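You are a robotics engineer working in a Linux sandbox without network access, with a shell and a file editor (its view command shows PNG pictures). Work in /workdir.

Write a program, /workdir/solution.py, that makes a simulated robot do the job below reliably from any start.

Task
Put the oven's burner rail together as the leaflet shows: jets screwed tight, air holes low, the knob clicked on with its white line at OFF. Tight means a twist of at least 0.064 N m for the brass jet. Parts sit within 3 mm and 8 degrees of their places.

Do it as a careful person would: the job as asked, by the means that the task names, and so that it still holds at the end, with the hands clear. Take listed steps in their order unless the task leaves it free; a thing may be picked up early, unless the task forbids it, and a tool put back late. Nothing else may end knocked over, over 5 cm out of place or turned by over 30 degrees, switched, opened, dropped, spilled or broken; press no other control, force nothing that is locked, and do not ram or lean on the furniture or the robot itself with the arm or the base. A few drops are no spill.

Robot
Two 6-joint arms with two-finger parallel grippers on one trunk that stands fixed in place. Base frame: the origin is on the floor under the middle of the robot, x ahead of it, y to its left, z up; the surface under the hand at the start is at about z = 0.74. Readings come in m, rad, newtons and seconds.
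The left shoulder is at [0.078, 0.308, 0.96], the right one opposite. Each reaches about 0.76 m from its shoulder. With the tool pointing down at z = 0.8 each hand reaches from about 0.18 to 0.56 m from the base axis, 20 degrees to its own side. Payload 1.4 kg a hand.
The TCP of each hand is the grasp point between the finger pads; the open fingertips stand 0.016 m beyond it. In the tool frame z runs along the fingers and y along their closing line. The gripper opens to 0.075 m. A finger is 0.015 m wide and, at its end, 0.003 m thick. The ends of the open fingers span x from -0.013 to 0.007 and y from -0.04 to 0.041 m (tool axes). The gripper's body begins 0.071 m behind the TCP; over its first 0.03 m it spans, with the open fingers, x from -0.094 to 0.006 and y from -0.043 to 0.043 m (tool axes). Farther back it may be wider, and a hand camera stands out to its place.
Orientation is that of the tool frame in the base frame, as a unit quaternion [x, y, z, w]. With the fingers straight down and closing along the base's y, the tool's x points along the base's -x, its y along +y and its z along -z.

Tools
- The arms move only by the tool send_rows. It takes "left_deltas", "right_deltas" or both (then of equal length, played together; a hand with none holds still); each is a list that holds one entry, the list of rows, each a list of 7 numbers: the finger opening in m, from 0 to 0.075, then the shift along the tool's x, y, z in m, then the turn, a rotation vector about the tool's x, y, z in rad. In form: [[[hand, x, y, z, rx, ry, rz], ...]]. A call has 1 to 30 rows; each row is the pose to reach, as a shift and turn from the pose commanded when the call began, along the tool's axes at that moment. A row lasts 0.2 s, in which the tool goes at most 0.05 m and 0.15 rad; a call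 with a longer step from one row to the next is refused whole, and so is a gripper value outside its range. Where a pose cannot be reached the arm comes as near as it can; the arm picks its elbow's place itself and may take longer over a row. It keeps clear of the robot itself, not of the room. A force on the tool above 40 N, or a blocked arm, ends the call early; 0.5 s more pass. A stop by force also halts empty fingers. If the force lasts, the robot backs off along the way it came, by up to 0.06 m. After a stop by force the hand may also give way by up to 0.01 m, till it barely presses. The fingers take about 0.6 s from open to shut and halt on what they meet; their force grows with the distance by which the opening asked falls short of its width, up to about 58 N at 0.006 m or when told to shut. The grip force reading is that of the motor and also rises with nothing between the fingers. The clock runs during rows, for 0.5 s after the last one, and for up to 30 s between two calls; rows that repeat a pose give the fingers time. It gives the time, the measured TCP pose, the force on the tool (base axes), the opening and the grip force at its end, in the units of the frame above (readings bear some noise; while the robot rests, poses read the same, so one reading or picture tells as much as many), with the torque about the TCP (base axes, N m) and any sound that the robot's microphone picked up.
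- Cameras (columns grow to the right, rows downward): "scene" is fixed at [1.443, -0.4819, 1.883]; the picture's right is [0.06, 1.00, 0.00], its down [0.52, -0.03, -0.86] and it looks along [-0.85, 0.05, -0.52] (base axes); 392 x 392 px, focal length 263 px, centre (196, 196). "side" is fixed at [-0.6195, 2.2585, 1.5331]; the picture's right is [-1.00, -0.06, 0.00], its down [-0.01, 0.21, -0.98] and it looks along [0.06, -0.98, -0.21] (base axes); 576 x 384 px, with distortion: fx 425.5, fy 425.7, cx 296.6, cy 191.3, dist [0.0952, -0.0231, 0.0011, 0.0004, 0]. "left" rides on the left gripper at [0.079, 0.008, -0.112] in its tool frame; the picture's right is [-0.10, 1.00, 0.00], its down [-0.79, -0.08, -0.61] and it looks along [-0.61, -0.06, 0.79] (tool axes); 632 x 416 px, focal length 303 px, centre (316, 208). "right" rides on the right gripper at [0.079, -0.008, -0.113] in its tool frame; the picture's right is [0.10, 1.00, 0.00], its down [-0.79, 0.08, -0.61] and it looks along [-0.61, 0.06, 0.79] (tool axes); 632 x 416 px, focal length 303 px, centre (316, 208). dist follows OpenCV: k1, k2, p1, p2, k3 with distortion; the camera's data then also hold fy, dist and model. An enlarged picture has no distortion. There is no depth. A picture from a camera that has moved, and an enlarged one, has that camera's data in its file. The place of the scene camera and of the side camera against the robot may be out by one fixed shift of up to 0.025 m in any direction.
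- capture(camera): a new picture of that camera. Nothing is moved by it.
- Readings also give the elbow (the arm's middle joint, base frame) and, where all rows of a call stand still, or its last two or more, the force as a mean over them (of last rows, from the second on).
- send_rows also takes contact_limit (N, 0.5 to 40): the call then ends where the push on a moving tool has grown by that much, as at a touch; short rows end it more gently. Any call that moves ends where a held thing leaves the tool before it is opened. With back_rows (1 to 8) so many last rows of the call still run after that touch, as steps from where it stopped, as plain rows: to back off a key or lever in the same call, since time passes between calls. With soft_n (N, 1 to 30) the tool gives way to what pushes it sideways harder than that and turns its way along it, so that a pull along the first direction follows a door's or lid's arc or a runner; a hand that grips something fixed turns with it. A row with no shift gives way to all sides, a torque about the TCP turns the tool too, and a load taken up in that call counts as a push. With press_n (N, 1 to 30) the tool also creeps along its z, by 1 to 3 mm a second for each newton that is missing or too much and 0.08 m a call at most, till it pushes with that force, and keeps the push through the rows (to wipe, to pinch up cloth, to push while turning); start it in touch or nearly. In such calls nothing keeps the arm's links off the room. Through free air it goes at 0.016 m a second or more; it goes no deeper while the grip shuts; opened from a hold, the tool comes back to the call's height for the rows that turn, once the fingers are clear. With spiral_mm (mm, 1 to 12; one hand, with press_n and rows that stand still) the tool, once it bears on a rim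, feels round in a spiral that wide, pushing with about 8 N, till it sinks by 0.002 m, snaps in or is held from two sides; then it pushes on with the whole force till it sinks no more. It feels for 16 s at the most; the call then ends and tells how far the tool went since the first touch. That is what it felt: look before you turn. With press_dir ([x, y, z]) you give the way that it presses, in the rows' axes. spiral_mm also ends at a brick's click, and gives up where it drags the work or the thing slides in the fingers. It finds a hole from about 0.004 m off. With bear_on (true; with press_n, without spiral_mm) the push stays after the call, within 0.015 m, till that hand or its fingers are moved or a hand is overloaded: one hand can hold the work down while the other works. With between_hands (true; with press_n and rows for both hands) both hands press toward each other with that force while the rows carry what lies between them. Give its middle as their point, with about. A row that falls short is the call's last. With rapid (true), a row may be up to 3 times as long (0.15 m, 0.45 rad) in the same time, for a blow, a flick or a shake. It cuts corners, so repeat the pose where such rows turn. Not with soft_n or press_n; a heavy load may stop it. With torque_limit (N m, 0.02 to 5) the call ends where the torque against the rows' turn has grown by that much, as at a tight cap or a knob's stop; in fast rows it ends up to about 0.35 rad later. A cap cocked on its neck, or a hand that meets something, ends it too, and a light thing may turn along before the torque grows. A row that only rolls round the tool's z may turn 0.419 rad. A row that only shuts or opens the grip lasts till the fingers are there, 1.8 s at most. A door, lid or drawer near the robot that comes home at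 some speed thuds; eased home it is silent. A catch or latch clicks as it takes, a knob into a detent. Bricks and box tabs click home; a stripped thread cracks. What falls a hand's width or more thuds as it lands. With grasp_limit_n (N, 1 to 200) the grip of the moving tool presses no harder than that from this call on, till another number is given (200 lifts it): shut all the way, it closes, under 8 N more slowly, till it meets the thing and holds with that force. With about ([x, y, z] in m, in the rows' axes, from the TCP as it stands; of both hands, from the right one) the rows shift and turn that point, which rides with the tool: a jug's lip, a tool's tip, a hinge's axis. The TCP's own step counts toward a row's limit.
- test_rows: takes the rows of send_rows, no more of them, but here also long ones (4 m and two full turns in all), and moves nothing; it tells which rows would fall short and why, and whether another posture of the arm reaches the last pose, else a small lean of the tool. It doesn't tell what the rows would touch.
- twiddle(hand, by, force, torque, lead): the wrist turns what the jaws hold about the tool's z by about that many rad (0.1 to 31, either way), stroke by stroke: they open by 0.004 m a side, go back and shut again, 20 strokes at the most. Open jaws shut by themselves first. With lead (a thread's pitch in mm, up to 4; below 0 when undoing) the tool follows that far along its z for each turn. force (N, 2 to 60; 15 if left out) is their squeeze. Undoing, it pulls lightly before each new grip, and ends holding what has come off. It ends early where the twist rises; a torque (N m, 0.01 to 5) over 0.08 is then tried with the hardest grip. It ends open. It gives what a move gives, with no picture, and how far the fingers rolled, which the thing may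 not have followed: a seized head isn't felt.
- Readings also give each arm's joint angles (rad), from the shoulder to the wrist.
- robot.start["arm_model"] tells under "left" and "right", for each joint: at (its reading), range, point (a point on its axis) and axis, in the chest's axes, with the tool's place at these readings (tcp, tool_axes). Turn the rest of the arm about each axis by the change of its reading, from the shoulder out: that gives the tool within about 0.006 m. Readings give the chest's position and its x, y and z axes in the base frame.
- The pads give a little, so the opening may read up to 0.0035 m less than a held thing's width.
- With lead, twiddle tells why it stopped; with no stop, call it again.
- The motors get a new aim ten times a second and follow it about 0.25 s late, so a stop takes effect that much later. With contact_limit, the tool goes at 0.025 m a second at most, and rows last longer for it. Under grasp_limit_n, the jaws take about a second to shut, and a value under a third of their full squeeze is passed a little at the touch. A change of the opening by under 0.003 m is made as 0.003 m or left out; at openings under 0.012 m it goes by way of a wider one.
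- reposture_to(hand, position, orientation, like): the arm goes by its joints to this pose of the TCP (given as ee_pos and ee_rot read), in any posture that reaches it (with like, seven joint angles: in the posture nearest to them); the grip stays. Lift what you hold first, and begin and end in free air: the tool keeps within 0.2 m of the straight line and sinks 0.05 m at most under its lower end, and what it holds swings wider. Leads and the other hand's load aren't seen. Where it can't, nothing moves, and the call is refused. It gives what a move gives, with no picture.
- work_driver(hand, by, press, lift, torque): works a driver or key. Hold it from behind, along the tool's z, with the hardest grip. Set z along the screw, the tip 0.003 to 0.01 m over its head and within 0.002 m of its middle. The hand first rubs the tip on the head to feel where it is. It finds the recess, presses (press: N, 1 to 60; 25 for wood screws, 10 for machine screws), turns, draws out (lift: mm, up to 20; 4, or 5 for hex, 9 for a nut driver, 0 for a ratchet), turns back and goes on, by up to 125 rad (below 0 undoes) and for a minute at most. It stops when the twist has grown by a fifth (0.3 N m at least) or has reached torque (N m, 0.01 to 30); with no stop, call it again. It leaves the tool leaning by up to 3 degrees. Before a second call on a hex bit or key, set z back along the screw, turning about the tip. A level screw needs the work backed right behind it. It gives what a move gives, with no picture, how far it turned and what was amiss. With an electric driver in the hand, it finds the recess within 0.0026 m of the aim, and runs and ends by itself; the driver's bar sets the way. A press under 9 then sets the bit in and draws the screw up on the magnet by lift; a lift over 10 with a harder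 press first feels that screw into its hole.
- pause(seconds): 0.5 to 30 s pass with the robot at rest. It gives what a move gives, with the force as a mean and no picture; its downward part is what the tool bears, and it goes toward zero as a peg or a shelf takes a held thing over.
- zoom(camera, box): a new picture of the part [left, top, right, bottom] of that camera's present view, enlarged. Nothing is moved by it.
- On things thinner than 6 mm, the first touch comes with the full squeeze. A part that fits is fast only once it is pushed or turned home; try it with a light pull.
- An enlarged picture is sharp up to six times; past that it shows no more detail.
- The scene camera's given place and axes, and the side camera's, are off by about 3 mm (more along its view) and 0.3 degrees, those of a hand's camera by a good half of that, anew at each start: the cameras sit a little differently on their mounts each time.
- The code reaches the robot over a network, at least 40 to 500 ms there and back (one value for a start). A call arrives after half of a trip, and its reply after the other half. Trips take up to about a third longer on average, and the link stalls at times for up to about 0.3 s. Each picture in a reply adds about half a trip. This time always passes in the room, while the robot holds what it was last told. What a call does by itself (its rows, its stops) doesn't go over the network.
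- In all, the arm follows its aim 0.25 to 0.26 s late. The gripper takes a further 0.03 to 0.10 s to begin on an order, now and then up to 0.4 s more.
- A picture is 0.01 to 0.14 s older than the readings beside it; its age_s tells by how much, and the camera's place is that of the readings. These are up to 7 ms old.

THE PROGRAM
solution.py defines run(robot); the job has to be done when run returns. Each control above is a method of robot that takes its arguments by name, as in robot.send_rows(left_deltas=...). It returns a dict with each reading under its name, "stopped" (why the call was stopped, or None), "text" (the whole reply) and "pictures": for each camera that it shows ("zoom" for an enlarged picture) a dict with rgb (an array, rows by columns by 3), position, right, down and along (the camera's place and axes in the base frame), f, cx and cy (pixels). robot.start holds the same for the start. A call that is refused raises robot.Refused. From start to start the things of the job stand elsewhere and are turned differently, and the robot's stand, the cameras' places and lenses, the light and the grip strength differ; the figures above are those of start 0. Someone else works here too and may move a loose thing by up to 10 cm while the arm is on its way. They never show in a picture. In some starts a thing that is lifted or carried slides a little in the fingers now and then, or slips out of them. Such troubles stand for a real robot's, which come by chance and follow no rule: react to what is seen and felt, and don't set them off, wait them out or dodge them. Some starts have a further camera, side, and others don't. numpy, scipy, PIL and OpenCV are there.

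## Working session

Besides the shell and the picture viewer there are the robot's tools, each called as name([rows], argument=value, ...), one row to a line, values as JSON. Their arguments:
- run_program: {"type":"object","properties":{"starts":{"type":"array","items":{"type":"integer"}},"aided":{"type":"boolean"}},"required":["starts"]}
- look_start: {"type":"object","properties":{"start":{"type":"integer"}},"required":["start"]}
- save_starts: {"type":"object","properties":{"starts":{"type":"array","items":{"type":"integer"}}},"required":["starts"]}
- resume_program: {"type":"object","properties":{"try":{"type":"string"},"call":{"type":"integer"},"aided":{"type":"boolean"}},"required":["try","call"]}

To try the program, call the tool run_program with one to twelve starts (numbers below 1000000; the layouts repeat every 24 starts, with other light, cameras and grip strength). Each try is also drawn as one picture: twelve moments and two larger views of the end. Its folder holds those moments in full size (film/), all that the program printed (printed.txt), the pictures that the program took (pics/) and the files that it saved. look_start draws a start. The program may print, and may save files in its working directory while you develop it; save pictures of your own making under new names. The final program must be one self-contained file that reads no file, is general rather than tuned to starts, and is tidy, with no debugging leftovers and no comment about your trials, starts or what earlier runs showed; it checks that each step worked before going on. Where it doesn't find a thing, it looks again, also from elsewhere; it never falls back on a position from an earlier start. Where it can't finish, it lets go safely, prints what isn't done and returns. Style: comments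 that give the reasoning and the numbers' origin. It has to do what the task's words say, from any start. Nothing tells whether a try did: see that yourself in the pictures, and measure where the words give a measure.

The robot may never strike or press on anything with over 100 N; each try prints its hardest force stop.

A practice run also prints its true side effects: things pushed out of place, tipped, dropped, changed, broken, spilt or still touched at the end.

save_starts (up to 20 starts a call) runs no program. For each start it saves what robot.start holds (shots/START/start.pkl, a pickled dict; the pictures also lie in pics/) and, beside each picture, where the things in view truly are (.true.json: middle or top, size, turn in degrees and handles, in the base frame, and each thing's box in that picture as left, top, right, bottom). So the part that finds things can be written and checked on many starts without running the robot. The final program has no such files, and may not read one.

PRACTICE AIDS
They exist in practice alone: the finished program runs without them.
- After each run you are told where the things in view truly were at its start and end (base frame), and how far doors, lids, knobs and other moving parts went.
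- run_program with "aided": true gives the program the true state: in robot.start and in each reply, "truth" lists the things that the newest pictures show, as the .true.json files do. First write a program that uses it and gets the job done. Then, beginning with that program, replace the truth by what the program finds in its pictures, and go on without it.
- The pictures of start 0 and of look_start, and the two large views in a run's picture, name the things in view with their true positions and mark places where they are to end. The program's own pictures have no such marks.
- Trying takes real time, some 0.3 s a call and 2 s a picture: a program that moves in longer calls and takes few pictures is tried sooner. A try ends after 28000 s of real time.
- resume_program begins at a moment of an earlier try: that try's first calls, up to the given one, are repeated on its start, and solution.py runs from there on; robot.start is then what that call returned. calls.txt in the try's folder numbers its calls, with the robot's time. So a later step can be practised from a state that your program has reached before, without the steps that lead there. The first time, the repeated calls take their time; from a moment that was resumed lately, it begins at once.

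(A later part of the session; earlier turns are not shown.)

```bash
cd /workdir; cat src/f_planner.py src/g_scout.py
```

```text
# ---------------------------------------------------------------------------- choosing poses

AZIMUTHS = np.arange(-180, 180, 15) * DEG
TILTS = np.array([-45, -38, -32, -20, -10, 0, 10, 20, 28, 35, 40, 45, 52, 58]) * DEG
STROKE_STEP = 7 * DEG
SPARE = 18 * MM    # the fingers open this much wider than a part
SKEW = 20 * DEG    # in a tight spot, the fingers may come this much askew to a part
MOVE = 4.0         # the cost of one more pick and place, against 0 to 1 for a cramped pose


def opening_for(width):
    return min(width + SPARE, 0.075)


def tilt_of(hand):
    return np.arctan2(-hand.R[2, 0], -hand.R[2, 2])


class Seat:
    """Where a part belongs on the rail. foot: where it rests when put on. guide: how far the stud,
    jet, tube or shaft then reaches into it. home: where it ends, if it is driven on from there."""

    def __init__(self, name, shape, foot, guide, home=None, base=None):
        self.name, self.shape, self.foot, self.guide, self.base = name, shape, foot, guide, base
        self.home = foot if home is None else home
        self.part, self.done, self.misses = None, False, 0

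    def pose(self, rail):
        return rail @ Pose(self.home if self.done else self.foot)


class Hold:
    """A part in a hand: its width between the fingers, whether it is round there, and by how much
    the closing fingers turn it into line."""

    def __init__(self, arm, part, hand, width, rolls, skew):
        self.arm, self.part, self.shape, self.width, self.rolls, self.skew = arm, part, part.shape, width, rolls, skew
        self.close_at(hand)

    def close_at(self, hand):
        """Its pose in the tool frame: now, and when the fingers closed."""
        self.pose = self.taken = hand.inv() @ self.part.pose.swung(UP * self.skew, hand @ PAD)

    def slack(self):
        """How far the part could slide down and still be held: a tube, until its upper end is at the pads."""
        return max(self.shape.height - (self.taken.inv() @ PAD)[2], 0.0) * (self.shape in TUBES)

    def key(self):
        """Holds with the same key lead to the same hand poses."""
        axes = self.pose.R[:, 2 if self.shape.round else 1:]
        return (self.arm.side, *np.round(axes.ravel() * 20), *np.round(self.pose.p / (3 * MM)))


class Planner:
    """Finds hand poses that are in reach and clear of everything, and ranks them by a cost."""

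    def __init__(self, world, arms):
        self.world, self.arms = world, arms
        self.troubled = []   # (arm, joint vector) at which something has gone wrong
        self.rested = []     # Parts as they rested before they were only set down again

    def cost(self, arm, hand, opening, rise=0.0):
        """inf for a pose that can't be taken, or can't be reached from rise (m) above."""
        if hand.p[0] < 0.205 or arm.kin.leeway(arm.kin.inverse(hand)) < -0.1:   # nearer, the hand meets the trunk
            return np.inf
        q = arm.joints_for(hand)
        leeway = arm.kin.leeway(q)
        if leeway > 0.05 and rise:
            leeway = min(leeway, arm.kin.leeway(arm.joints_for(hand.shifted(UP * rise))) + 0.02)
        if leeway <= 0.05:
            return np.inf
        rooms = self.world.hand_rooms(hand, opening)
        if rooms.min() < 0:
            return np.inf
        trouble = sum(max(1.5 - 2.5 * np.abs(q - bad).max(), 0) for user, bad in self.troubled if user is arm)
        # At a tilt of 20 degrees the camera sees under what the hand holds, and still looks down on it.
        return ((np.maximum(1 - rooms / 0.015, 0) ** 2).sum() + max(1 - leeway / 0.25, 0) + trouble
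                + 0.5 * abs(tilt_of(hand) - 20 * DEG) + 0.1 * abs(q[5]))

    def allows(self, arm, hand, opening):
        """A looser test, for a pose that was planned and has since been corrected by sight."""
        return arm.kin.leeway(arm.joints_for(hand)) > 0.01 and self.world.hand_rooms(hand, opening)[1:].min() > -2 * MM

    def picks(self, part, skews=(0.0,)):
        """(cost, hand pose, Hold) for the ways to pick a part up, cheapest first."""
        shape, pose, skin, best = part.shape, part.pose, part.pose @ part.shape.skin, {}
        standing, floor = abs(elevation(pose)) > 75 * DEG, max(skin[:, 2].min(), TABLE)
        for height, width, across in shape.holds:
            # The closing line is level, and square to the part's axis.
            if standing and across is None:
                # Upright, the knob's skirt is too low for the fingertips; they would ride up onto the fin.
                azimuths = AZIMUTHS if shape.round or elevation(pose) < 0 else []
            elif standing or across is None:
                azimuths = heading(np.cross(pose.R @ across, UP) if standing else pose.R[:, 2]) + np.array([0, np.pi])
            else:
                continue
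            for arm, azimuth, skew, tilt in itertools.product(self.arms, azimuths, skews, TILTS):
                R = pointing(azimuth + skew, tilt)
                hand = Pose(pose @ (UP * height) - R @ PAD, R)
                hand = hand.shifted(UP * max(floor + 3.5 * MM - (hand @ TIPS)[:, 2].min(), 0))
                cost = self.cost(arm, hand, opening_for(width), clearing(hand, part))
                if np.isfinite(cost):   # the last look at it is from just above
                    cost += 8 * max(screened(skin, hand @ CAMERA + UP * clearing(hand, part), self.world.things(part)).mean() - 0.2, 0)
                hold = Hold(arm, part, hand, width, across is None, skew)
                if cost < best.get(hold.key(), (np.inf,))[0]:
                    best[hold.key()] = cost, hand, hold
        return sorted(best.values(), key=lambda pick: pick[0])

    def mounting(self, hold, seat):
        """(cost, hand pose) of the best way to put a held part on its seat; inf if there is none."""
        hands = [self.world.rail @ Pose(seat.foot, turn(UP * a)) @ hold.pose.inv() for a in (AZIMUTHS if hold.shape.round else [0])]
        if not -25 * DEG < tilt_of(hands[0]) < 47 * DEG:
            return np.inf, None
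        costs = np.array([self.cost(hold.arm, hand, opening_for(hold.width), seat.guide + 0.03) for hand in hands])
        return costs.min(), hands[costs.argmin()]

    def strokes(self, seat):
        """(arm, hand poses of one clockwise stroke about a jet). An upright hand only rolls; where
        the jet is too far for that, a tilted one swings about it. The longer the stroke the better."""
        best, point = (0, None, None), self.world.rail @ seat.home + UP * 14 * MM
        for arm, tilt in itertools.product(self.arms, np.array([0, 10, 20, 28, 35, 40, 45]) * DEG):
            axes = [pointing(heading(point - arm.kin.base) - k * STROKE_STEP, tilt) for k in range(-22, 23)]
            hands = [Pose(point - R @ PAD, R) for R in axes]
            costs = np.array([self.cost(arm, hand, opening_for(2 * JET.radius), 0.03) for hand in hands])
            for first, steps in itertools.product(range(len(hands)), range(3, 23)):
                merit = steps / (1 + tilt) / (4 + costs[first:first + steps + 1].max())
                if first + steps < len(hands) and merit > best[0]:
                    best = merit, arm, hands[first:first + steps + 1]
        if not best[0]:
            raise Mishap("no room to turn the " + seat.name)
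        return best[1:]

    def spots(self, arm, part, seat, near):
        """(cost, point) for roomy places on the table, from where the work can go on."""
        points, room = self.world.bare_spots(part)
        goal = self.world.rail @ seat.foot
        nearest = min(self.arms, key=lambda other: np.linalg.norm(other.kin.base - goal))
        costs = 2 * np.linalg.norm((points - near)[:, :2], axis=1) + np.maximum(1 - (room - part.shape.size) / 0.06, 0)
        for user in (arm, nearest):
            # Between 0.28 and 0.42 m from the shoulder a hand can tilt both ways.
            costs += 8 * np.maximum(np.abs(np.linalg.norm((points - user.kin.base)[:, :2], axis=1) - 0.35) - 0.07, 0)
        costs[room < part.shape.radius + 0.025] = np.inf
        for _ in range(10):
            k = costs.argmin()
            if np.isfinite(costs[k]):
                yield costs[k], points[k]
            costs[np.linalg.norm(points - points[k], axis=1) < 0.05] = np.inf

    def settings(self, hold, spot):
        """(cost, hand pose, Part as it would then rest) for the ways to set a held part down at a spot.
        One that lies takes a move more to stand up, and half the time another."""
        shape, found = hold.shape, []
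        lying = KNOB.rests[1, 0] if shape is KNOB and abs(hold.pose.R[1, 1]) > 0.7 else 0.0   # with its fin level, it tips onto that
        for tilt in TILTS:
            rise = elevation(Pose(R=pointing(0, tilt)) @ hold.pose)
            stands = rise > 90 * DEG - shape.lean
            fall = (90 * DEG if stands else lying) - rise
            if stands or -20 * DEG < fall < 10 * DEG:
                for azimuth in AZIMUTHS:
                    pose = shape.resting(spot, pointing(azimuth, tilt) @ hold.pose.R)
                    hand, axis = pose @ hold.pose.inv(), pose.R[:, 2]
                    if (hand @ TIPS)[:, 2].min() < spot[2] + 2 * MM:
                        hand = hand.shifted(UP * (spot[2] + 2 * MM - (hand @ TIPS)[:, 2].min()))
                    cost = self.cost(hold.arm, hand, opening_for(hold.width), 0.04) + 2 * abs(fall)
                    if np.isfinite(cost):
                        fallen = turn(unit(np.cross(axis, UP)) * fall) @ pose.R
                        found.append((cost + 1.5 * MOVE * (not stands), hand, Part(shape, shape.resting(spot, fallen))))
        return sorted(found, key=lambda setting: setting[0])

    def goes_on(self, part, seat):
        """Whether the next move could mount this part or, if it lies, stand it up."""
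        for _, _, hold in self.picks(part):
            if elevation(part.pose) > 75 * DEG:
                if np.isfinite(self.mounting(hold, seat)[0]):
                    return True
            elif any(elevation(then.pose) > 75 * DEG for _, _, then in self.settings(hold, np.r_[part.mid[:2], TABLE])):
                return True
        return False

    def setting(self, hold, seat, near, bound=np.inf, known=None):
        """(cost, hand pose, resting Part) of the best way to set a held part down, if it is below bound."""
        best, known = (bound, None, None), {} if known is None else known
        for spot_cost, spot in self.spots(hold.arm, hold.part, seat, near):
            if MOVE + spot_cost >= best[0]:
                break
            for cost, hand, then in self.settings(hold, spot):
                cost += MOVE + spot_cost
                if cost >= best[0]:
                    break
                axes = then.pose.R[:, 2 if hold.shape.round else 1:]
                key = (*spot, *np.round(axes.ravel() * 3))
                if key not in known:
                    known[key] = self.goes_on(then, seat)
                # To put a part back as it has rested before would lead round in circles.
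                repeats = sum(part.shape is then.shape and np.linalg.norm(part.mid - then.mid) < 0.04
                              and part.pose.R[:, 2] @ then.pose.R[:, 2] > 0.8 for part in (*self.rested, hold.part))
                cost += MOVE * (repeats + (not known[key]))
                if cost < best[0]:
                    best = cost, hand, then
        return best

    def plan(self, parts, seat, skews=(0.0,)):
        """(hand pose, Hold) for picking up the part that is easiest to bring on toward a seat."""
        picks = sorted((pick for part in parts for pick in self.picks(part, skews)), key=lambda pick: pick[0])
        best, chosen, known = np.inf, None, {}
        for direct in (True, False):
            for cost, hand, hold in picks:
                if cost + MOVE * (not direct) < best:
                    self.world.parts.remove(hold.part)
                    cost += (self.mounting(hold, seat) if direct else self.setting(hold, seat, hold.part.mid, best - cost, known))[0]
                    self.world.parts.append(hold.part)
                    if cost < best - 1e-6:
                        best, chosen = cost, (hand, hold)
        return chosen

    def lookouts(self, point, distance):
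        """(arm, hand pose) from which a point shows beside the fingers, each from another side."""
        used = []
        for arm in sorted(self.arms, key=lambda arm: np.linalg.norm(arm.kin.base - point)):
            for azimuth in heading(point - arm.kin.base) + np.array([0, 50, -50, 100, -100, 30, -30]) * DEG:
                axes = (pointing(azimuth, tilt * DEG) for tilt in (10, 20, 0, 30, -15, 40))
                hands = (Pose(point - R[:, 2] * distance, R) for R in axes)
                clear = (h for h in hands if np.isfinite(self.cost(arm, h, 0.075)) and self.world.hand_rooms(h, 0.075).min() > 0.012)
                if all(abs(wrap(azimuth - other)) > 25 * DEG for other in used) and (hand := next(clear, None)):
                    used.append(azimuth)
                    yield arm, hand

    def route(self, arm, goal, hold=None):
        """Joint vectors to a pose: up, across as low as leaves 15 mm to spare, and down.
        If it can, it also leaves room for a held part to slide."""
        load, slack = (hold.pose @ hold.shape.skin, hold.slack()) if hold else (None, 0.0)
        start, opening, best = arm.pose, max(arm.grip, arm.opening), (-np.inf, None)
        ends = min(self.world.hand_rooms(pose, opening, load).min() for pose in (start, goal))
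        lowest = min(start.p[2], goal.p[2])
        if load is None and np.linalg.norm(start.p - goal.p) > 0.08:
            lowest = max(lowest, TABLE + 0.11)   # clear of a long tube, should someone have moved one
        for height in np.arange(lowest, TABLE + 0.31, 0.02):
            first, last = raised(arm, start, height), raised(arm, goal, height)
            try:
                up, down, qb = arm.straight(first, 0.025), arm.straight(goal, 0.025, last), arm.reach(last)
            except Mishap:
                continue
            qa = up[-1]
            # Rows of 0.1 rad keep the hand under 0.04 m a row.
            across = list(np.linspace(qa, qb, 2 + int(max(np.abs(qb - qa).max() / 0.11, np.linalg.norm(last.p - first.p) / 0.03))))
            least = [min(self.world.hand_rooms(arm.pose_at(q), opening, load).min() for q in leg) for leg in (across, up + down)]
            spare = min(least[0] - 0.015, least[1] - min(ends, 0.008) + 0.004)
            if min(spare, 0) >= best[0]:
                best = min(spare, 0), up + across + across[-1:] + down
            slack -= 0.02 * (spare >= 0)
            if slack < 0:
                break
        if best[0] < -0.015:
            raise Mishap("no clear way for the hand")
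        return best[1]


def clearing(hand, part):
    """How far above its hold a hand must be for its fingertips to clear the part."""
    return max((part.pose @ part.shape.skin)[:, 2].max() + 0.012 - (hand @ TIPS)[:, 2].min(), 0.025)


def raised(arm, pose, height):
    """A pose lifted to a height, and drawn toward the shoulder if it is out of reach up there."""
    if height <= pose.p[2]:
        return pose
    pose = pose.shifted(UP * (height - pose.p[2]))
    inward = level(heading(arm.kin.base - pose.p))
    poses = (pose.shifted(inward * d) for d in (0, 0.01, 0.02, 0.035, 0.05, 0.07, 0.1, -0.02, -0.05))
    return next((p for p in poses if arm.kin.leeway(arm.joints_for(p)) > 0.04), pose)


# ---------------------------------------------------------------------------- finding things

GOOD = 0.5   # a thing that is there matches by 0.6 to 0.9, a wrong one by 0.4 at the most
RESTING = spread_of(np.array([12, 12, 4]), np.array([1.5, 1.5, 5]))


class Scout:
    """Keeps the world up to date from the pictures of a hand that stands still."""

    def __init__(self, world):
        self.world, self.calibration = world, world.calibration
        self.trail = {}   # where a part of each shape was last seen before it went missing
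        self.doubts = []  # all such places

    def missing(self):
        return [shape for shape, count in KIT.items() if sum(part.shape is shape for part in self.world.parts) < count]

    def forget(self, part):
        self.trail[part.shape] = part.mid
        self.doubts.append(part.mid)
        if part in self.world.parts:
            self.world.parts.remove(part)

    def find_rail(self, view, shape):
        """The rail from scratch: the long yellow patch gives its line, the outline tells which way round."""
        fits = [Fit(None)]
        for u in blobs(view, "brass", [], (0.1, 0.3)):
            X = view.on_plane(u, TABLE + 0.03)
            along = heading(np.linalg.eigh(np.cov(X.T))[1][:, -1])
            for flip in (0, np.pi):
                axes = [turn(UP * (along + flip + a)) for a in np.arange(-12, 13, 3) * DEG]
                guesses = [Pose(X.mean(0) - R @ (0, 0.03, 0.03), R) for R in axes]
                fits.append(locate(view, shape, guesses, spread_of(np.array([40, 40, 12]), 3.5), 0.08))
        return best_of(fits)

    def place_rail(self, arm, views, shape, others):
        """The rail near where the calibration expects it, which is trusted two thirds as far as it says."""
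        rail, spread = self.world.rail, 1.5 ** 2 * self.calibration.expect(arm)[1]
        shift, swing = np.sqrt(spread.diagonal()[:3].sum()), np.sqrt(spread[5, 5])
        guesses = [rail.nudged(np.r_[0, 0, 0, 0, 0, a * swing]) for a in (0, -0.7, 0.7, -1.4, 1.4)]
        starts = search(views[0], shape, guesses, spread, np.clip(2 * shift, 0.02, 0.06), others)[:2]
        best = best_of(fit(views, shape, rail, spread, reach * MM, others, start) for start, reach in ((rail, 4), *((s, 6) for s in starts)))
        if best.match < 0.76:   # the search only slides the outline; the fit may have settled at a wrong distance
            sight = unit(best.pose.p - views[0].eye.p)
            best = best_of([best, *(fit(views, shape, rail, spread, 5 * MM, others, best.pose.shifted(sight * d * MM)) for d in (-8, 8))])
        return best

    def sight_rail(self, arm, views, held=()):
        """The rail's pose as these views show it, or None. From an ample view the calibration
        learns, which moves the hand's true pose; the views and the result are moved along."""
        shape, others = self.world.assembly(), [*((part.shape, part.pose) for part in self.world.loose()), *held]
        seen, rail = Fit(None), self.world.rail
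        # A tilted hand may see no more than the bar's end: enough to place a part, too little to learn from.
        ample = rail is None or len(views[0].outline(shape, rail, others)[0]) * 7 * views[0].pixel_size(rail.p) > 0.4
        if rail is not None and (ample or len(views) > 1):
            seen = self.place_rail(arm, views, shape, others)
        if ample and seen.match < GOOD:
            seen = best_of([seen, self.find_rail(views[0], shape)])
        DEBUG('rail', seen)
        if not ample or seen.match < GOOD:
            return seen.pose if seen.match > 0.8 * GOOD else None
        seen = fit(views, shape, seen.pose, spread_of(10, 3), 1.5 * MM, others)   # free of what was expected
        before = arm.pose
        self.calibration.observe(arm, seen)
        change = arm.pose @ before.inv()
        for view in views:
            view.eye, view.hand = change @ view.eye, change @ view.hand
        for part in self.world.parts:
            if part.seat:
                part.pose = part.seat.pose(self.world.rail)
        return change @ seen.pose

    def read_mark(self, view, part):
        """The outline fits either way round; a jet's bore, a tube's air holes or the knob's white line tell which is right."""
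        part.count(mark_vote(view, part.shape, part.pose))
        DEBUG('vote', part, part.votes)
        if part.votes < 0:
            part.pose, part.votes = part.pose @ part.shape.flip, -part.votes

    def check(self, arm, part, view=None):
        """Whether a resting part is still about where it was; its pose is measured anew. Without
        a view, or if that leaves a doubt, an enlarged picture decides."""
        close = view is None
        view = view or arm.look(part.mid, part.shape.size + 0.02)
        turns = [0] if part.shape.round and abs(elevation(part.pose)) > 75 * DEG else [0, -8, 8, -16, 16]
        guesses = [part.pose.swung(UP * a * DEG, part.mid) for a in turns]
        found = locate(view, part.shape, guesses, RESTING, 0.02, self.world.things(part))
        DEBUG('check', part, found, close)
        if found.match < GOOD:
            return not close and self.check(arm, part)
        part.pose = found.pose
        if close:
            self.read_mark(view, part)
        return True

    def examine(self, arm, view, u, shapes, height, fallen):
        """A close look at what a pixel shows, if that may be a missing part of one of these shapes.
        height: of that point in the part. Gives (match, Part, close view) for the shape that fits best."""
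        guesses = []
        for shape in shapes:
            spot = self.world.landing(view, u, height or shape.height)
            guesses += [(shape, lying_at(shape, [rest], spot)) for rest in (shape.rests if fallen or shape is JET else shape.rests[:1])]
        # What lies within the clutter is out of reach, or else only pictured on the leaflet.
        if set(shapes).isdisjoint(self.missing()) or self.world.clutter_at(spot + UP * 0.02) <= 0:
            return None
        close = arm.look(guesses[0][1][0] @ shapes[0].mid, shapes[0].size + 0.025)
        fits = [(locate(close, shape, poses, RESTING, 0.02, self.world.things()), shape) for shape, poses in guesses]
        found, shape = max(fits, key=lambda entry: entry[0].match * (entry[0].count > 25))
        DEBUG('identify', Part(shape, found.pose), found)
        return found.match, Part(shape, found.pose), close

    def adopt(self, finds):
        """Add those of some examined parts that are missing and sure enough, the best first."""
        for match, part, view in sorted(filter(None, finds), key=lambda find: -find[0]):
            # The same thing is seen up to 25 mm apart from two sides, and a piece of a known part may pass for a smaller one.
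            twin = any(other.shape is part.shape and np.linalg.norm(other.mid - part.mid) < 0.025 for other in self.world.parts)
            own = silhouette(view, part.shape.solids, part.pose, 0)
            covered = any((own & silhouette(view, other.shape.solids, other.pose, 4 * MM)).sum() > 0.7 * own.sum() for other in self.world.parts)
            # Heads and knob match by over 0.7, and other squat things by up to 0.6. Where a part has
            # been given up before, it may have been such a look-alike.
            doubts = sum(np.linalg.norm(place - part.mid) < 0.025 for place in self.doubts)
            sure = match > GOOD + 0.14 * (part.shape.radius > 0.015) + 0.06 * min(doubts, 2)
            if sure and part.shape in self.missing() and not twin and not covered:
                self.world.parts.append(part)
                self.read_mark(view, part)

    def discover(self, arm, view, thorough):
        """Look for the missing parts in a whole picture. If thorough, they may have fallen over."""
        things = self.world.things()
        finds = [self.examine(arm, view, u, TUBES, None, False) for u in mouths(view, things, 0.8 if thorough else 0.9)]
        # A tube on its side mirrors the room rather than the wood.
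        for colour, shapes, least in [("red", [KNOB], 18), ("brass", BRASS, 10), ("grey", [LARGE_HEAD], 40), ("not wood", TUBES, 22)][:3 + thorough]:
            for u in blobs(view, colour, things, (least * MM, shapes[0].height + 0.06)):
                finds.append(self.examine(arm, view, u.mean(0), shapes, 0.015, thorough))
        self.adopt(finds)
        for shape in self.missing() if thorough else []:
            self.adopt(self.trace(arm, view, shape))

    def trace(self, arm, view, shape):
        """What colour doesn't set apart, such as brass on the yellow bar, is sought by its outline
        alone: round where it was lost, and on the rail. The best few places are examined."""
        things, spread, last = self.world.things(), spread_of(np.array([50, 50, 8]), 4), self.trail.get(shape)
        spots = [] if last is None else [np.r_[last[:2] + 0.07 * np.array(way), TABLE] for way in ((0, 0), (1, 1), (1, -1), (-1, 1), (-1, -1))]
        spots += list(self.world.rail @ [*STUDS, *((x * MM, -25 * MM, 10 * MM) for x in (-90, -20, 100))])
        fits = [fit([view], shape, pose, spread, 3.5 * grain(shape), things) for spot in spots if view.open_to(spot[None]).all()
                for pose in search(view, shape, lying_at(shape, shape.rests[:2], spot), spread, 0.05, things)[:5]]
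        alike, tried = next(group for group in (TUBES, BRASS, [shape]) if shape in group), []
        for found in sorted(fits, key=lambda found: -found.match):
            mid = found.pose @ shape.mid
            if found.match > 0.7 * GOOD and len(tried) < 5 and all(np.linalg.norm(mid - other) > 0.015 for other in tried):
                tried.append(mid)
                yield self.examine(arm, view, view.pixels(mid), alike, mid[2] - (found.pose @ shape.skin)[:, 2].min(), True)

    def scan(self, arm, thorough=False):
        """Bring all that a whole picture shows up to date; gives that picture."""
        view = arm.look()
        self.sight_rail(arm, [view])
        if arm.side in self.calibration.sighted:
            for part in self.world.loose():
                skin = part.pose @ part.shape.skin
                if np.linalg.norm(part.mid - view.eye.p) < 0.36 and view.open_to(skin, self.world.things(part)).mean() > 0.85:
                    if not self.check(arm, part, view):
                        self.forget(part)
            self.discover(arm, view, thorough)
        return view

    def measure_hold(self, view, hold):
        """Measure how a part lies in the fingers. One picture hardly tells its distance, but since it was
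        taken it can only have slid up or down, pivoted about the closing line or rolled about its axis."""
        R, axis = view.hand.R, view.hand.R @ hold.taken.R[:, 2]
        ways = [np.r_[UP * 4 * MM, 0, 0, 0], np.r_[R @ np.cross(EY, hold.taken.p - PAD), R @ EY] * 5 * DEG, np.r_[0, 0, 0, axis * 3 * DEG]]
        spread = spread_of(np.array([1, 2, 1]), 1, R) + sum(np.outer(way, way) for way in ways)
        rolled = spun(hold.shape, hold.taken) if hold.rolls else [hold.taken]
        slid = [pose @ Pose(-UP * slide) for pose in rolled for slide in np.arange(0, hold.slack() + MM, 0.017)]
        found, merit = Fit(None), -1
        for a in (0, -8, 8, -16, 16, -26, 26, -36, 36, -47, 47):
            if abs(a) <= 16 or found.match < 0.65:
                other = locate(view, hold.shape, [view.hand @ pose.swung(EY * a * DEG, PAD) for pose in slid], spread, 0.013)
                # Reflections on a short part can mimic a pivot, so one has to match clearly better.
                if other.match - 0.005 * min(abs(a), 20) > merit:
                    found, merit = other, other.match - 0.005 * min(abs(a), 20)
        if found.match < GOOD:   # it may be wedged askew
            other = locate(view, hold.shape, [view.hand @ pose for pose in slid], spread + spread_of(3, 4), 0.013)
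            found = other if other.match > found.match + 0.15 else found
        DEBUG('hold', hold, view.hand.inv() @ found.pose, found)
        if found.match < 0.8 * GOOD:
            raise Mishap(f"the {hold.shape.name} doesn't show in the fingers")
        hold.pose = view.hand.inv() @ found.pose
        hold.part.count(mark_vote(view, hold.shape, found.pose))

    def measure_seat(self, arm, seat, hold=None):
        """The pose that a part has when put on its seat, as seen from here; gives the close view too."""
        top = self.world.rail @ seat.foot + UP * seat.guide
        far = np.linalg.norm(arm.pose @ hold.pose @ hold.shape.mid - top) if hold else 0
        focus = (top + arm.pose @ hold.pose @ hold.shape.mid) / 2 if hold else self.world.rail @ (seat.foot + seat.shape.mid)
        views, held = [arm.look(), arm.look(focus, seat.shape.size + far / 2 + 0.008)], []
        if hold:
            self.measure_hold(views[1], hold)
            held = [(hold.shape, arm.pose @ hold.pose)]
        rail = self.sight_rail(arm, views, held)
        held = [(hold.shape, arm.pose @ hold.pose)] if hold else []
        target, sure = (rail or self.world.rail) @ Pose(seat.foot), rail is not None
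        if seat.base:
            # What the part goes onto is measured itself: a tube has play on its jet, and its mouth is far
            # above the rail. A steeply tilted hand sees nothing else.
            shape, base = seat.base.shape, seat.base.pose(rail or self.world.rail)
            others = [*held, *self.world.things(seat.base.part)[1:]]
            found = (fit(views[::-1], shape, base, spread_of(0.7, 0.7), 2 * MM, others) if sure
                     else locate(views[1], shape, [base], spread_of(4, 1), 0.012, others))
            DEBUG('base', found, base)
            if found.match > (0.7 if sure else 1) * GOOD:
                target, sure = Pose(found.pose @ (base.inv() @ target.p), target.R), True
        if not sure:
            raise Mishap("the rail doesn't show")
        return target, views[1]
```

```bash
cd /workdir; cat src/h_job.py; cat dev/mk.sh; cat dev/x_drop.py dev/x_drop2.py
```

```text
# ---------------------------------------------------------------------------- the job

# Hand poses as (x, y, z, azimuth, tilt). From the surveys the two cameras cover all the table in reach.
PARK = {"left": (0.23, 0.50, 0.97, 0, 0), "right": (0.27, -0.42, 0.97, 0, 0)}
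SURVEY = {"left": [(0.41, 0.26, 0.96, 0, 0.22), (0.47, 0.36, 0.96, 0, 0.35), (0.34, 0.33, 0.96, 0, 0.1), (0.26, 0.3, 0.96, 0, 0), PARK["left"]],
          "right": [(0.41, -0.05, 0.96, 0.15, 0.22), (0.45, -0.14, 0.96, 0.15, 0.35), (0.34, -0.08, 0.96, 0.15, 0.1), (0.26, -0.08, 0.96, 0.15, 0)]}
CARRY_GRIP = 40     # N
SCREW_GRIP = 38     # N; the pads then slip on a jet at 0.2 to 0.6 N m, which its thread bears
TWIST = 0.15        # N m beyond the wrist's friction: over twice the 0.064 that counts as tight
KNOB_TWIST = 0.3    # N m; the knob turns on its shaft at about 0.15
THREAD = 3.8 * MM   # how far a jet sinks in its three turns
SOCKET = 12 * MM    # how far a tube reaches into a burner head
MISSES = 3          # after so many vain visits to its seat, a part is set down and taken anew
SEARCHES = 4        # after so many vain searches in a row, a part is taken to be off the table
PATIENCE = 30       # steps for one seat; it takes 2 to 7 when all goes well


class Job:
    def __init__(self, robot):
        self.robot, self.world = robot, World(Calibration())
        self.arms = [Arm(robot, side, self.world.calibration) for side in ("left", "right")]
        self.planner, self.scout = Planner(self.world, self.arms), Scout(self.world)
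        self.hold, self.parked, self.views, self.bound_for, self.searches = None, set(), [], None, 0
        places = zip(("first", "middle", "last"), STUDS, (LONG_TUBE, SHORT_TUBE, LONG_TUBE), (LARGE_HEAD, SMALL_HEAD, LARGE_HEAD))
        jets, tubes, heads = [], [], []
        for place, stud, tube, head in places:
            jets.append(Seat(place + " jet", JET, stud + UP * THREAD, 9 * MM - THREAD, home=stud))
            tubes.append(Seat(place + " mixer tube", tube, stud, JET.height, base=jets[-1]))
            heads.append(Seat(place + " burner head", head, stud + UP * (tube.height - SOCKET), SOCKET, base=tubes[-1]))
        self.seats = [*jets, *tubes, *heads, Seat("knob", KNOB, SHAFT + UP * 7 * MM, 5.3 * MM, home=SHAFT + UP * 0.6 * MM)]

    # ------------------------------------------------------------------------ getting about

    def travel(self, arm, goal):
        """Take a hand to a pose, once the other one is out of the way."""
        for other in self.arms:
            if other is not arm:
                self.park(other)
        self.parked.discard(arm)
        self.bound_for = arm, arm.reach(goal)
        arm.follow(self.planner.route(arm, goal, self.hold))

    def park(self, arm):
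        if arm not in self.parked:
            *place, azimuth, tilt = PARK[arm.side]
            arm.follow(self.planner.route(arm, Pose(place, pointing(azimuth, tilt))))
            self.parked.add(arm)

    def rise(self, arm, height):
        arm.follow(arm.straight(raised(arm, arm.pose, arm.pose.p[2] + height), 0.015))

    def survey(self, thorough=False):
        for arm in self.arms:
            for *place, azimuth, tilt in SURVEY[arm.side]:
                arm.grip = 0.075
                self.travel(arm, Pose(place, pointing(azimuth, tilt)))
                view = self.scout.scan(arm, thorough)
                if arm.side in self.world.calibration.sighted:
                    self.views.append(view)
                if thorough and not self.scout.missing():
                    return

    def look_around(self, point, distance):
        """Take a hand to one place after another from which a point shows."""
        for arm, hand in self.planner.lookouts(point, distance):
            arm.grip = 0.075
            self.travel(arm, hand)
            yield arm

    def find_all(self):
        """Look for what is missing: round where it was last seen, then over the whole table."""
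        for shape in self.scout.missing():
            if shape in self.scout.trail and shape in self.scout.missing():
                for arm in self.look_around(np.r_[self.scout.trail[shape][:2], TABLE], 0.17):
                    self.scout.scan(arm, True)
                    if shape not in self.scout.missing():
                        break
        if self.scout.missing():
            self.survey(True)
        self.searches = self.searches + 1 if self.scout.missing() else 0
        if self.searches:
            raise Mishap("not found: " + ", ".join(shape.name for shape in self.scout.missing()))

    # ------------------------------------------------------------------------ handling a part

    def fetch(self, seat):
        """Pick up a part for a seat or, if none can be got at, the part that stands nearest to one."""
        self.find_all()
        loose = self.world.loose()
        wanted = [part for part in loose if part.shape is seat.shape]
        plan = self.planner.plan(wanted, seat) or self.planner.plan(wanted, seat, (-SKEW, SKEW))
        apart = {part: min(np.linalg.norm(part.mid - other.mid) for other in wanted) for part in loose if part not in wanted}
        for part in sorted(apart, key=apart.get):
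            if plan is None and apart[part] < 0.12:
                plan = self.planner.plan([part], self.seat_for(part.shape))
        if plan is None:
            for part in wanted:   # perhaps it isn't lying as it seemed to
                self.scout.forget(part)
            raise Mishap(f"no hand can get at the {seat.shape.name}")
        DEBUG('plan', plan[1], plan[0])
        part = plan[1].part
        if part.votes or part.circled or part.shape is KNOB and elevation(part.pose) < 75 * DEG:
            return self.pick(*plan)
        # Which way round it is decides how to take it. If no side tells, a look in the fingers or at another spot will.
        part.circled = True
        for arm in itertools.islice(self.look_around(part.mid, 0.1), 4):
            if not self.scout.check(arm, part):
                return self.scout.forget(part)
            if part.votes:
                return

    def seat_for(self, shape):
        return next(seat for seat in self.seats if seat.shape is shape and not seat.part)

    def pick(self, hand, hold):
        """Grasp a part and lift it; but if the look from above it spoils the plan, leave it."""
        arm, part, planned = hold.arm, hold.part, hold.part.pose
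        arm.grip = opening_for(hold.width)
        above = clearing(hand, part)
        self.travel(arm, raised(arm, hand, hand.p[2] + above + 0.035))
        self.scout.scan(arm)
        for close in (False, True):
            if close:
                arm.settle(hand.shifted(UP * above))
                if not self.scout.check(arm, part):
                    self.scout.forget(part)
            # The hand follows the part's shift and its turn about the upright.
            shift, turned = part.mid - planned @ part.shape.mid, part.pose.minus(planned)[3:]
            hand, planned = hand.swung(UP * turned[2], part.mid - shift).shifted(shift), part.pose
            changed = part not in self.world.parts or np.linalg.norm(shift) > 0.02 or np.linalg.norm(turned) > 30 * DEG
            if changed or not self.planner.allows(arm, hand, arm.grip):
                DEBUG('replan', shift, turned)
                if close or not changed:   # so that the same plan doesn't come up for ever
                    self.planner.troubled.append(self.bound_for)
                return
        arm.settle(hand, 2.5 * MM, 2.2 * MM)
        hold.close_at(arm.pose)
        self.world.parts.remove(part)
        self.hold = hold
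        arm.set_grip(0, CARRY_GRIP)
        DEBUG('grip', arm)
        if abs(arm.opening - hold.width) > 5 * MM:
            self.let_go(part.pose)
            raise Mishap(f"the fingers didn't close on the {part.shape.name} as planned")
        arm.load = part.shape.weight
        self.rise(arm, 0.025)

    def let_go(self, pose):
        """Open the fingers on a part that will rest at this pose, and lift them clear."""
        arm, part = self.hold.arm, self.hold.part
        part.pose, part.circled, width, self.hold = pose, False, self.hold.width, None
        self.world.parts.append(part)
        arm.load = 0.0
        arm.set_grip(opening_for(width))
        self.rise(arm, clearing(arm.pose, part) + 0.01)
        return part

    def set_down(self):
        """Put the held part on the table so that it can be taken up in a better way."""
        hold, arm, seat = self.hold, self.hold.arm, self.seat_for(self.hold.shape)
        _, hand, then = self.planner.setting(hold, seat, arm.pose.p)
        if hand is None:
            raise Mishap(f"no place to set the {hold.shape.name} down")
        DEBUG('set', hand, then)
        self.travel(arm, hand.shifted(UP * 0.03))
        arm.settle(hand.shifted(UP * 0.02))
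        planned = hand @ hold.pose
        with contextlib.suppress(Mishap):   # if it doesn't show well, the gentle push finds the table all the same
            self.scout.measure_hold(arm.look(arm.pose @ hold.pose @ hold.shape.mid, hold.shape.size + hold.slack() / 2 + 0.012), hold)
        # If it has pivoted in the fingers, the hand makes up for that as far as it can.
        better = planned @ hold.pose.inv()
        hand = better if self.planner.allows(arm, better, opening_for(hold.width)) else hand
        lowest = min((hand @ hold.pose @ hold.shape.skin)[:, 2].min(), (hand @ TIPS)[:, 2].min())
        arm.press([(hand.shifted(UP * (TABLE + gap * MM - lowest)), push) for gap, push in ((12, 0), (4, 0), (-1, 0.5))])
        DEBUG('at', arm, hand)
        self.planner.rested.append(Part(hold.shape, hold.part.pose))
        part = self.let_go(then.pose)
        # If it seemed the right way round and yet didn't go on, it is made out afresh.
        suspect, seat.misses = part.votes > 0 and seat.misses >= MISSES, 0
        if suspect or not self.scout.check(arm, part):
            self.scout.forget(part)

    def mount(self, seat, hand):
        """Lower the held part onto its seat by sight, and let go once it is seen to be on."""
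        hold, arm = self.hold, self.hold.arm
        seat.misses += 1
        spin = Pose(R=self.world.rail.R.T @ hand.R @ hold.pose.R)
        self.travel(arm, raised(arm, hand, hand.p[2] + seat.guide + 0.025 + hold.slack()))
        if hold.slack():
            self.scout.measure_hold(arm.look(arm.pose @ hold.pose.p, hold.shape.height), hold)
            hand = self.world.rail @ Pose(seat.foot) @ spin @ hold.pose.inv()
            if not self.planner.allows(arm, hand, opening_for(hold.width)):
                raise Mishap(f"the {seat.name} has slipped in the fingers")
        for gap in (0.022, 0.007):
            arm.settle(hand.shifted(UP * (seat.guide + gap)))
            target, _ = self.scout.measure_seat(arm, seat, hold)
            hand = target @ spin @ hold.pose.inv()
            if np.linalg.norm((hand.p - arm.pose.p)[:2]) > 0.025 or not self.planner.allows(arm, hand, opening_for(hold.width)):
                raise Mishap(f"the way to the {seat.name}'s seat has changed")
        if hold.part.votes <= 0:
            seat.misses = MISSES
            raise Mishap(f"the {seat.name} may be the wrong way round")
        centred = False
        for force in (3, 4.5, 6, 8):   # an outstretched arm needs more to give way sideways
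            if not centred:
                arm.settle(hand.shifted(UP * (seat.guide + 0.005)), 1.2 * MM)
            # Down into the chamfer, then a light push, and only then the rest of the way.
            arm.press([(hand.shifted(UP * (seat.guide * share + gap * MM)), force * push)
                       for share, gap, push in ((1, 1, 0), (1, -2, 0), (1, -2, 0.5), (1, -2, 1), (0.5, -1, 1), (0, 0, 1))[3 * centred:]])
            DEBUG('at', arm, hand)
            target, _ = self.scout.measure_seat(arm, seat, hold)
            hand = target @ spin @ hold.pose.inv()
            off = (arm.pose @ hold.pose).p - target.p
            DEBUG('seated', seat, off)
            if off[2] < min(0.55 * seat.guide, 6 * MM) and np.hypot(*off[:2]) < 3 * MM:
                break
            if not self.planner.allows(arm, hand, opening_for(hold.width)):
                raise Mishap(f"the {seat.name} has slipped in the fingers")
            centred = not centred and np.hypot(*off[:2]) < 1.5 * MM and off[2] < seat.guide
            if not centred:
                self.rise(arm, max(seat.guide - off[2], 0) + 0.006)
        else:
            raise Mishap(f"the {seat.name} didn't go on")
        if seat.shape is KNOB:
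            # It may be on without a click having been heard, so whatever happens it is let go, not pulled at.
            with contextlib.suppress(Mishap):
                self.click_on(hand)
        seat.done = seat.shape is not JET
        seat.part, hold.part.seat = hold.part, seat
        self.let_go(seat.pose(self.world.rail))
        self.confirm(seat, arm)

    def click_on(self, hand):
        """The knob's spring clip takes at 18 to 28 N; the push grows until it does."""
        arm, arm.snapped = self.hold.arm, False
        for force in (18, 24, 30, 34):
            if not arm.snapped:
                arm.press([(hand, force * share) for share in (0.4, 0.8, 1)])
                DEBUG('at', arm, hand)

    def standing(self, seat, arm):
        """The pose of a part put on its seat, and the nudge from there to where the seat's part
        is seen; None unless it sits squarely there."""
        try:
            target, view = self.scout.measure_seat(arm, seat)
        except Mishap:
            return None
        spread = spread_of(np.array([2, 2, 4]), np.array([3, 3, 6]))
        found = locate(view, seat.shape, spun(seat.shape, target), spread, 0.012, self.world.things(seat.part)[1:])
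        DEBUG('standing', seat, found, target)
        off = found.pose.minus(target)
        seat.part.count(mark_vote(view, seat.shape, found.pose))
        highest = (seat.home - seat.foot)[2] * seat.done + (2.5 if seat.shape is JET or seat.shape is KNOB else 3.5) * MM
        square = np.hypot(*off[:2]) < 3 * MM and off[2] < highest and np.hypot(*off[3:5]) < 8 * DEG
        return (target, off) if found.match > 0.8 * GOOD and square and seat.part.votes > 0 else None

    def confirm(self, seat, arm=None):
        """Make sure that a seat's part sits right. It counts as loose again only if three views agree."""
        arms = itertools.chain([arm] if arm else [], self.look_around(seat.part.mid, 0.1))
        for arm in itertools.islice(arms, 3):
            if seen := self.standing(seat, arm):
                return seen
        part, seat.part, seat.done = seat.part, None, False
        part.seat = None
        if not arm or not self.scout.check(arm, part):
            self.scout.forget(part)
        raise Mishap(f"the {seat.name} doesn't sit right")

    def aligned(self, seat, arm, hands):
        """Hand poses about a jet, corrected by sight. The arm's error differs along the stroke,
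        so the jet is measured from both ends and the middle."""
        marks, sights = [len(hands) - 1, len(hands) // 2, 0], []
        for k in marks:
            self.travel(arm, hands[k].shifted(UP * 0.025))
            seen = self.standing(seat, arm)
            if not seen:
                self.confirm(seat)
                raise Mishap(f"the {seat.name} doesn't show from where it is to be turned")
            sights.append((arm.q, arm.pose.inv() @ seen[0].p))
        errors = [arm.pose_at(q) @ point - self.world.rail @ seat.foot for q, point in sights]
        DEBUG('errors', errors)
        shifts = np.vander(np.arange(len(hands)), 3) @ np.polyfit(marks, errors, 2)
        return [hand.shifted(shift) for hand, shift in zip(hands, shifts)]

    def screw(self, seat):
        """Turn a jet stroke by stroke until it stops one stroke and, gripped anew, the next at its start."""
        arm, hands = self.planner.strokes(seat)
        DEBUG('strokes', arm, hands)
        arm.grip = opening = opening_for(2 * JET.radius)
        hands = self.aligned(seat, arm, hands)
        forth, start = [arm.reach(hand) for hand in hands], hands[0]
        trim, stopped, tight = np.zeros(3), False, False
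        # The thread takes three turns; five allow for strokes that slip.
        for _ in range(int(5 * 2 * np.pi / STROKE_STEP / (len(hands) - 1)) + 2):
            off = arm.pose.p - start.p
            if np.hypot(*off[:2]) > 4.5 * MM or abs(off[2]) > 3.5 * MM:
                arm.settle(start, 3 * MM, 3 * MM)
            arm.set_grip(0, SCREW_GRIP)
            DEBUG('stroke0', arm, start)
            if abs(arm.opening - 2 * JET.radius) > 4 * MM:
                arm.set_grip(opening)
                break
            # Unless it bears down, the wandering arm may lift the jet off before the thread has caught.
            before, stopped = stopped, arm.follow(forth[1:], push=2.5, torque_limit=TWIST)
            reached = np.argmin(np.linalg.norm(forth - arm.q, axis=1))
            DEBUG('stroke1', arm, hands[reached], stopped, int(reached))
            arm.set_grip(opening)
            if tight := before and stopped and reached <= 3:
                break
            # The way back is a little higher. It ends about as far off each time, so that is allowed for.
            arm.follow([arm.reach(hands[k].shifted(trim * (1 - k / (reached + 1)) + UP * min(1.5 * k, 5) * MM))
                        for k in range(reached, -1, -1)])
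            trim = np.clip(trim + 0.6 * (start.p - arm.pose.p), -8 * MM, 8 * MM)
        self.rise(arm, 0.03)
        _, off = self.confirm(seat, arm)
        if not tight or off[2] > -0.4 * THREAD:
            raise Mishap(f"the {seat.name} isn't down and tight")
        seat.done = True

    def turn_to_off(self, seat, twist):
        """Turn the clicked-on knob by its fin, which is seen to stand askew by twist."""
        seat.part.pose = seat.pose(self.world.rail) @ Pose(R=turn(UP * twist))
        picks = [pick for pick in self.planner.picks(seat.part) if pick[2].width < KNOB.radius]
        if not picks:
            raise Mishap("no hand can get at the knob's fin")
        _, hand, hold = picks[0]
        arm, hold.arm.grip = hold.arm, opening_for(hold.width)
        self.travel(arm, hand.shifted(UP * 0.025))
        seen = self.standing(seat, arm)
        if not seen:
            raise Mishap("the knob doesn't show from where it is to be turned")
        knob = seen[0].nudged(seen[1] * (1, 1, 1, 0, 0, 1))
        hand = knob @ hold.pose.inv()
        arm.settle(hand, 2 * MM, 2.5 * MM)
        arm.set_grip(0, CARRY_GRIP)
        arm.follow([arm.reach(hand.swung(-UP * seen[1][5] * k / 8, knob.p)) for k in range(1, 9)], torque_limit=KNOB_TWIST)
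        arm.set_grip(opening_for(hold.width))
        self.rise(arm, 0.03)

    # ------------------------------------------------------------------------ the whole

    def step(self, seat):
        if self.hold:
            cost, hand = self.planner.mounting(self.hold, seat) if self.hold.shape is seat.shape else (np.inf, None)
            return self.mount(seat, hand) if np.isfinite(cost) and seat.misses < MISSES and not seat.part else self.set_down()
        return self.screw(seat) if seat.part else self.fetch(seat)

    def recover(self):
        """After a mishap: shun its pose, note a part that has left the fingers, and get the hands clear."""
        if self.bound_for:
            self.planner.troubled.append(self.bound_for)
        if self.hold and self.hold.arm.opening < self.hold.width - 5 * MM:
            self.hold.part.pose = self.hold.arm.pose @ self.hold.pose
            self.scout.forget(self.hold.part)
            self.hold.arm.load, self.hold = 0.0, None
        for arm in self.arms:
            if arm not in self.parked:
                with contextlib.suppress(Mishap):
                    if not self.hold and arm.grip == 0:
                        arm.set_grip(min(arm.opening + SPARE, 0.075))
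                    self.rise(arm, float(np.clip(TABLE + 0.2 - arm.pose.p[2], 0, 0.035)))

    def take_stock(self):
        self.survey()
        self.find_all()
        self.world.carve(self.views)

    def inspect(self):
        """Whether the finished rail is right as it is. A head at its height vouches for the tube under it."""
        for seat in self.seats[-4:]:
            try:
                _, off = self.confirm(seat)
            except Mishap:
                if seat.base and not seat.part:
                    self.confirm(seat.base)
                raise
        if abs(off[5]) < 4 * DEG:   # half of what is allowed
            return True
        self.turn_to_off(seat, off[5])
        return False

    def run(self):
        """Take the next open step until none is left. Gives the last mishap if one step fails too often."""
        tries, inspected = collections.Counter(), False
        while not inspected:
            seat = next((seat for seat in self.seats if not seat.done), None)
            tries[seat] += 1
            try:
                if self.world.table is None:
                    self.take_stock()
                elif seat:
                    self.step(seat)
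                else:
                    inspected = self.inspect()
                if tries[seat] > PATIENCE and not inspected:
                    raise Mishap("no way was found")
            except Mishap as mishap:
                DEBUG('mishap', mishap)
                self.recover()
                if tries[seat] > PATIENCE or self.searches >= SEARCHES:
                    return mishap
        return None

    def withdraw(self):
        """Put down what is still held, and take both hands out of the way."""
        with contextlib.suppress(Mishap):
            if self.hold:
                self.set_down()
        with contextlib.suppress(Mishap):
            if self.hold:   # with no better place for it, it is lowered onto whatever lies below
                arm, pose = self.hold.arm, self.hold.arm.pose @ self.hold.pose
                drop = (pose @ self.hold.shape.skin)[:, 2].min() - self.world.floor(pose.p)
                arm.follow(arm.straight(arm.pose.shifted(-UP * drop)), contact_limit=10)
        with contextlib.suppress(Mishap):
            if self.hold:
                self.let_go(self.hold.arm.pose @ self.hold.pose)
        for arm in self.arms:
            with contextlib.suppress(Mishap):
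                self.park(arm)


def run(robot):
    job = Job(robot)
    trouble = job.run()
    job.withdraw()
    if trouble:
        undone = ", ".join(seat.name for seat in job.seats if not seat.done) or "the last look over the rail"
        print(f"Stopped: {trouble}. Not done: {undone}.")
    else:
        print("The burner rail is put together.")
cd /workdir; cat src/*.py dev/rec.py dev/fitrec.py dev/dbg.py $1 > solution.py; python3 -c "import solution"

import types
def main(robot):
    job=Job(robot); job.take_stock(); W,P=job.world,job.planner
    rng=np.random.default_rng(int(robot.start['left_ee_pos'][0]*1e4))
    for seat in (job.seats[7],job.seats[9],job.seats[6]):
        for _ in range(5):
            if not job.hold:
                try: job.fetch(seat)
                except Mishap as m: DEBUG('mishap',m); job.recover()
        hold=job.hold; arm=hold.arm
        for other in W.loose():
            if other.shape is seat.shape: other.seat=types.SimpleNamespace(pose=lambda rail,rel=W.rail.inv()@other.pose:rail@rel)
        spot=next(P.spots(arm,hold.part,seat,arm.pose.p))[1]; t0=tilt_of(hold.pose.inv())
        hands=[Pose(spot+UP*rng.uniform(.06,.12),pointing(a,t)) for a in AZIMUTHS for t in TILTS if abs(t-t0)>55*DEG]
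        hands=[h for h in hands if np.isfinite(P.cost(arm,h,0.075))]
        if not hands: hands=[Pose(spot+UP*.12,arm.pose.R)]
        job.travel(arm,hands[rng.integers(len(hands))])
        hold.part.pose=arm.pose@hold.pose; arm.set_grip(0.075); job.scout.forget(hold.part); arm.load,job.hold=0.0,None
        DEBUG('DROPPED',seat.name,mm(hold.part.mid),'el%.0f'%(elevation(hold.part.pose)/DEG)); job.recover(); P.troubled.clear()
        for n in range(16):
            try:
                if job.hold:
                    ok=np.isfinite(P.mounting(job.hold,seat)[0]) and job.hold.shape is seat.shape
                    if ok:
                        job.scout.measure_hold(job.hold.arm.look(job.hold.arm.pose@job.hold.pose@seat.shape.mid,0.05),job.hold); DEBUG('READY',seat.name,n)
                    job.set_down()
                    if ok: break
                else: job.fetch(seat)
            except Mishap as m:
                DEBUG('mishap',m); job.recover()
                if 'not found' in str(m): return
        else: DEBUG('FAILED',seat.name); return

import types
def main(robot):
    job=Job(robot); job.take_stock(); W,P=job.world,job.planner
    rng=np.random.default_rng(int(robot.start['left_ee_pos'][0]*1e4))
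    for seat in (job.seats[9],job.seats[9]):
        for _ in range(5):
            if not job.hold:
                try: job.fetch(seat)
                except Mishap as m: DEBUG('mishap',m); job.recover()
        hold=job.hold; arm=hold.arm; sp=min(P.spots(arm,hold.part,seat,np.array([.4,.1,.74])),key=lambda s:s[0]+10*max(.34-s[1][0],0))[1]
        for other in W.loose():
            if other.shape is seat.shape: other.seat=types.SimpleNamespace(pose=lambda rail,rel=W.rail.inv()@other.pose:rail@rel)
        spot=sp; t0=tilt_of(hold.pose.inv())
        hands=[Pose(spot+UP*rng.uniform(.035,.05),pointing(a,t)) for a in AZIMUTHS for t in TILTS if abs(t-t0)>62*DEG]
        hands=[h for h in hands if np.isfinite(P.cost(arm,h,0.075))]
        if not hands: hands=[Pose(spot+UP*.12,arm.pose.R)]
        job.travel(arm,hands[rng.integers(len(hands))])
        hold.part.pose=arm.pose@hold.pose; arm.set_grip(0.075); job.scout.forget(hold.part); arm.load,job.hold=0.0,None
        DEBUG('DROPPED',seat.name,mm(hold.part.mid),'el%.0f'%(elevation(hold.part.pose)/DEG)); job.recover(); P.troubled.clear()
        for n in range(16):
            try:
                if job.hold:
                    ok=np.isfinite(P.mounting(job.hold,seat)[0]) and job.hold.shape is seat.shape
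                    if ok:
                        job.scout.measure_hold(job.hold.arm.look(job.hold.arm.pose@job.hold.pose@seat.shape.mid,0.05),job.hold); DEBUG('READY',seat.name,n)
                    job.set_down()
                    if ok: break
                else: job.fetch(seat)
            except Mishap as m:
                DEBUG('mishap',m); job.recover()
                if 'not found' in str(m): return
        else: DEBUG('FAILED',seat.name); return
```

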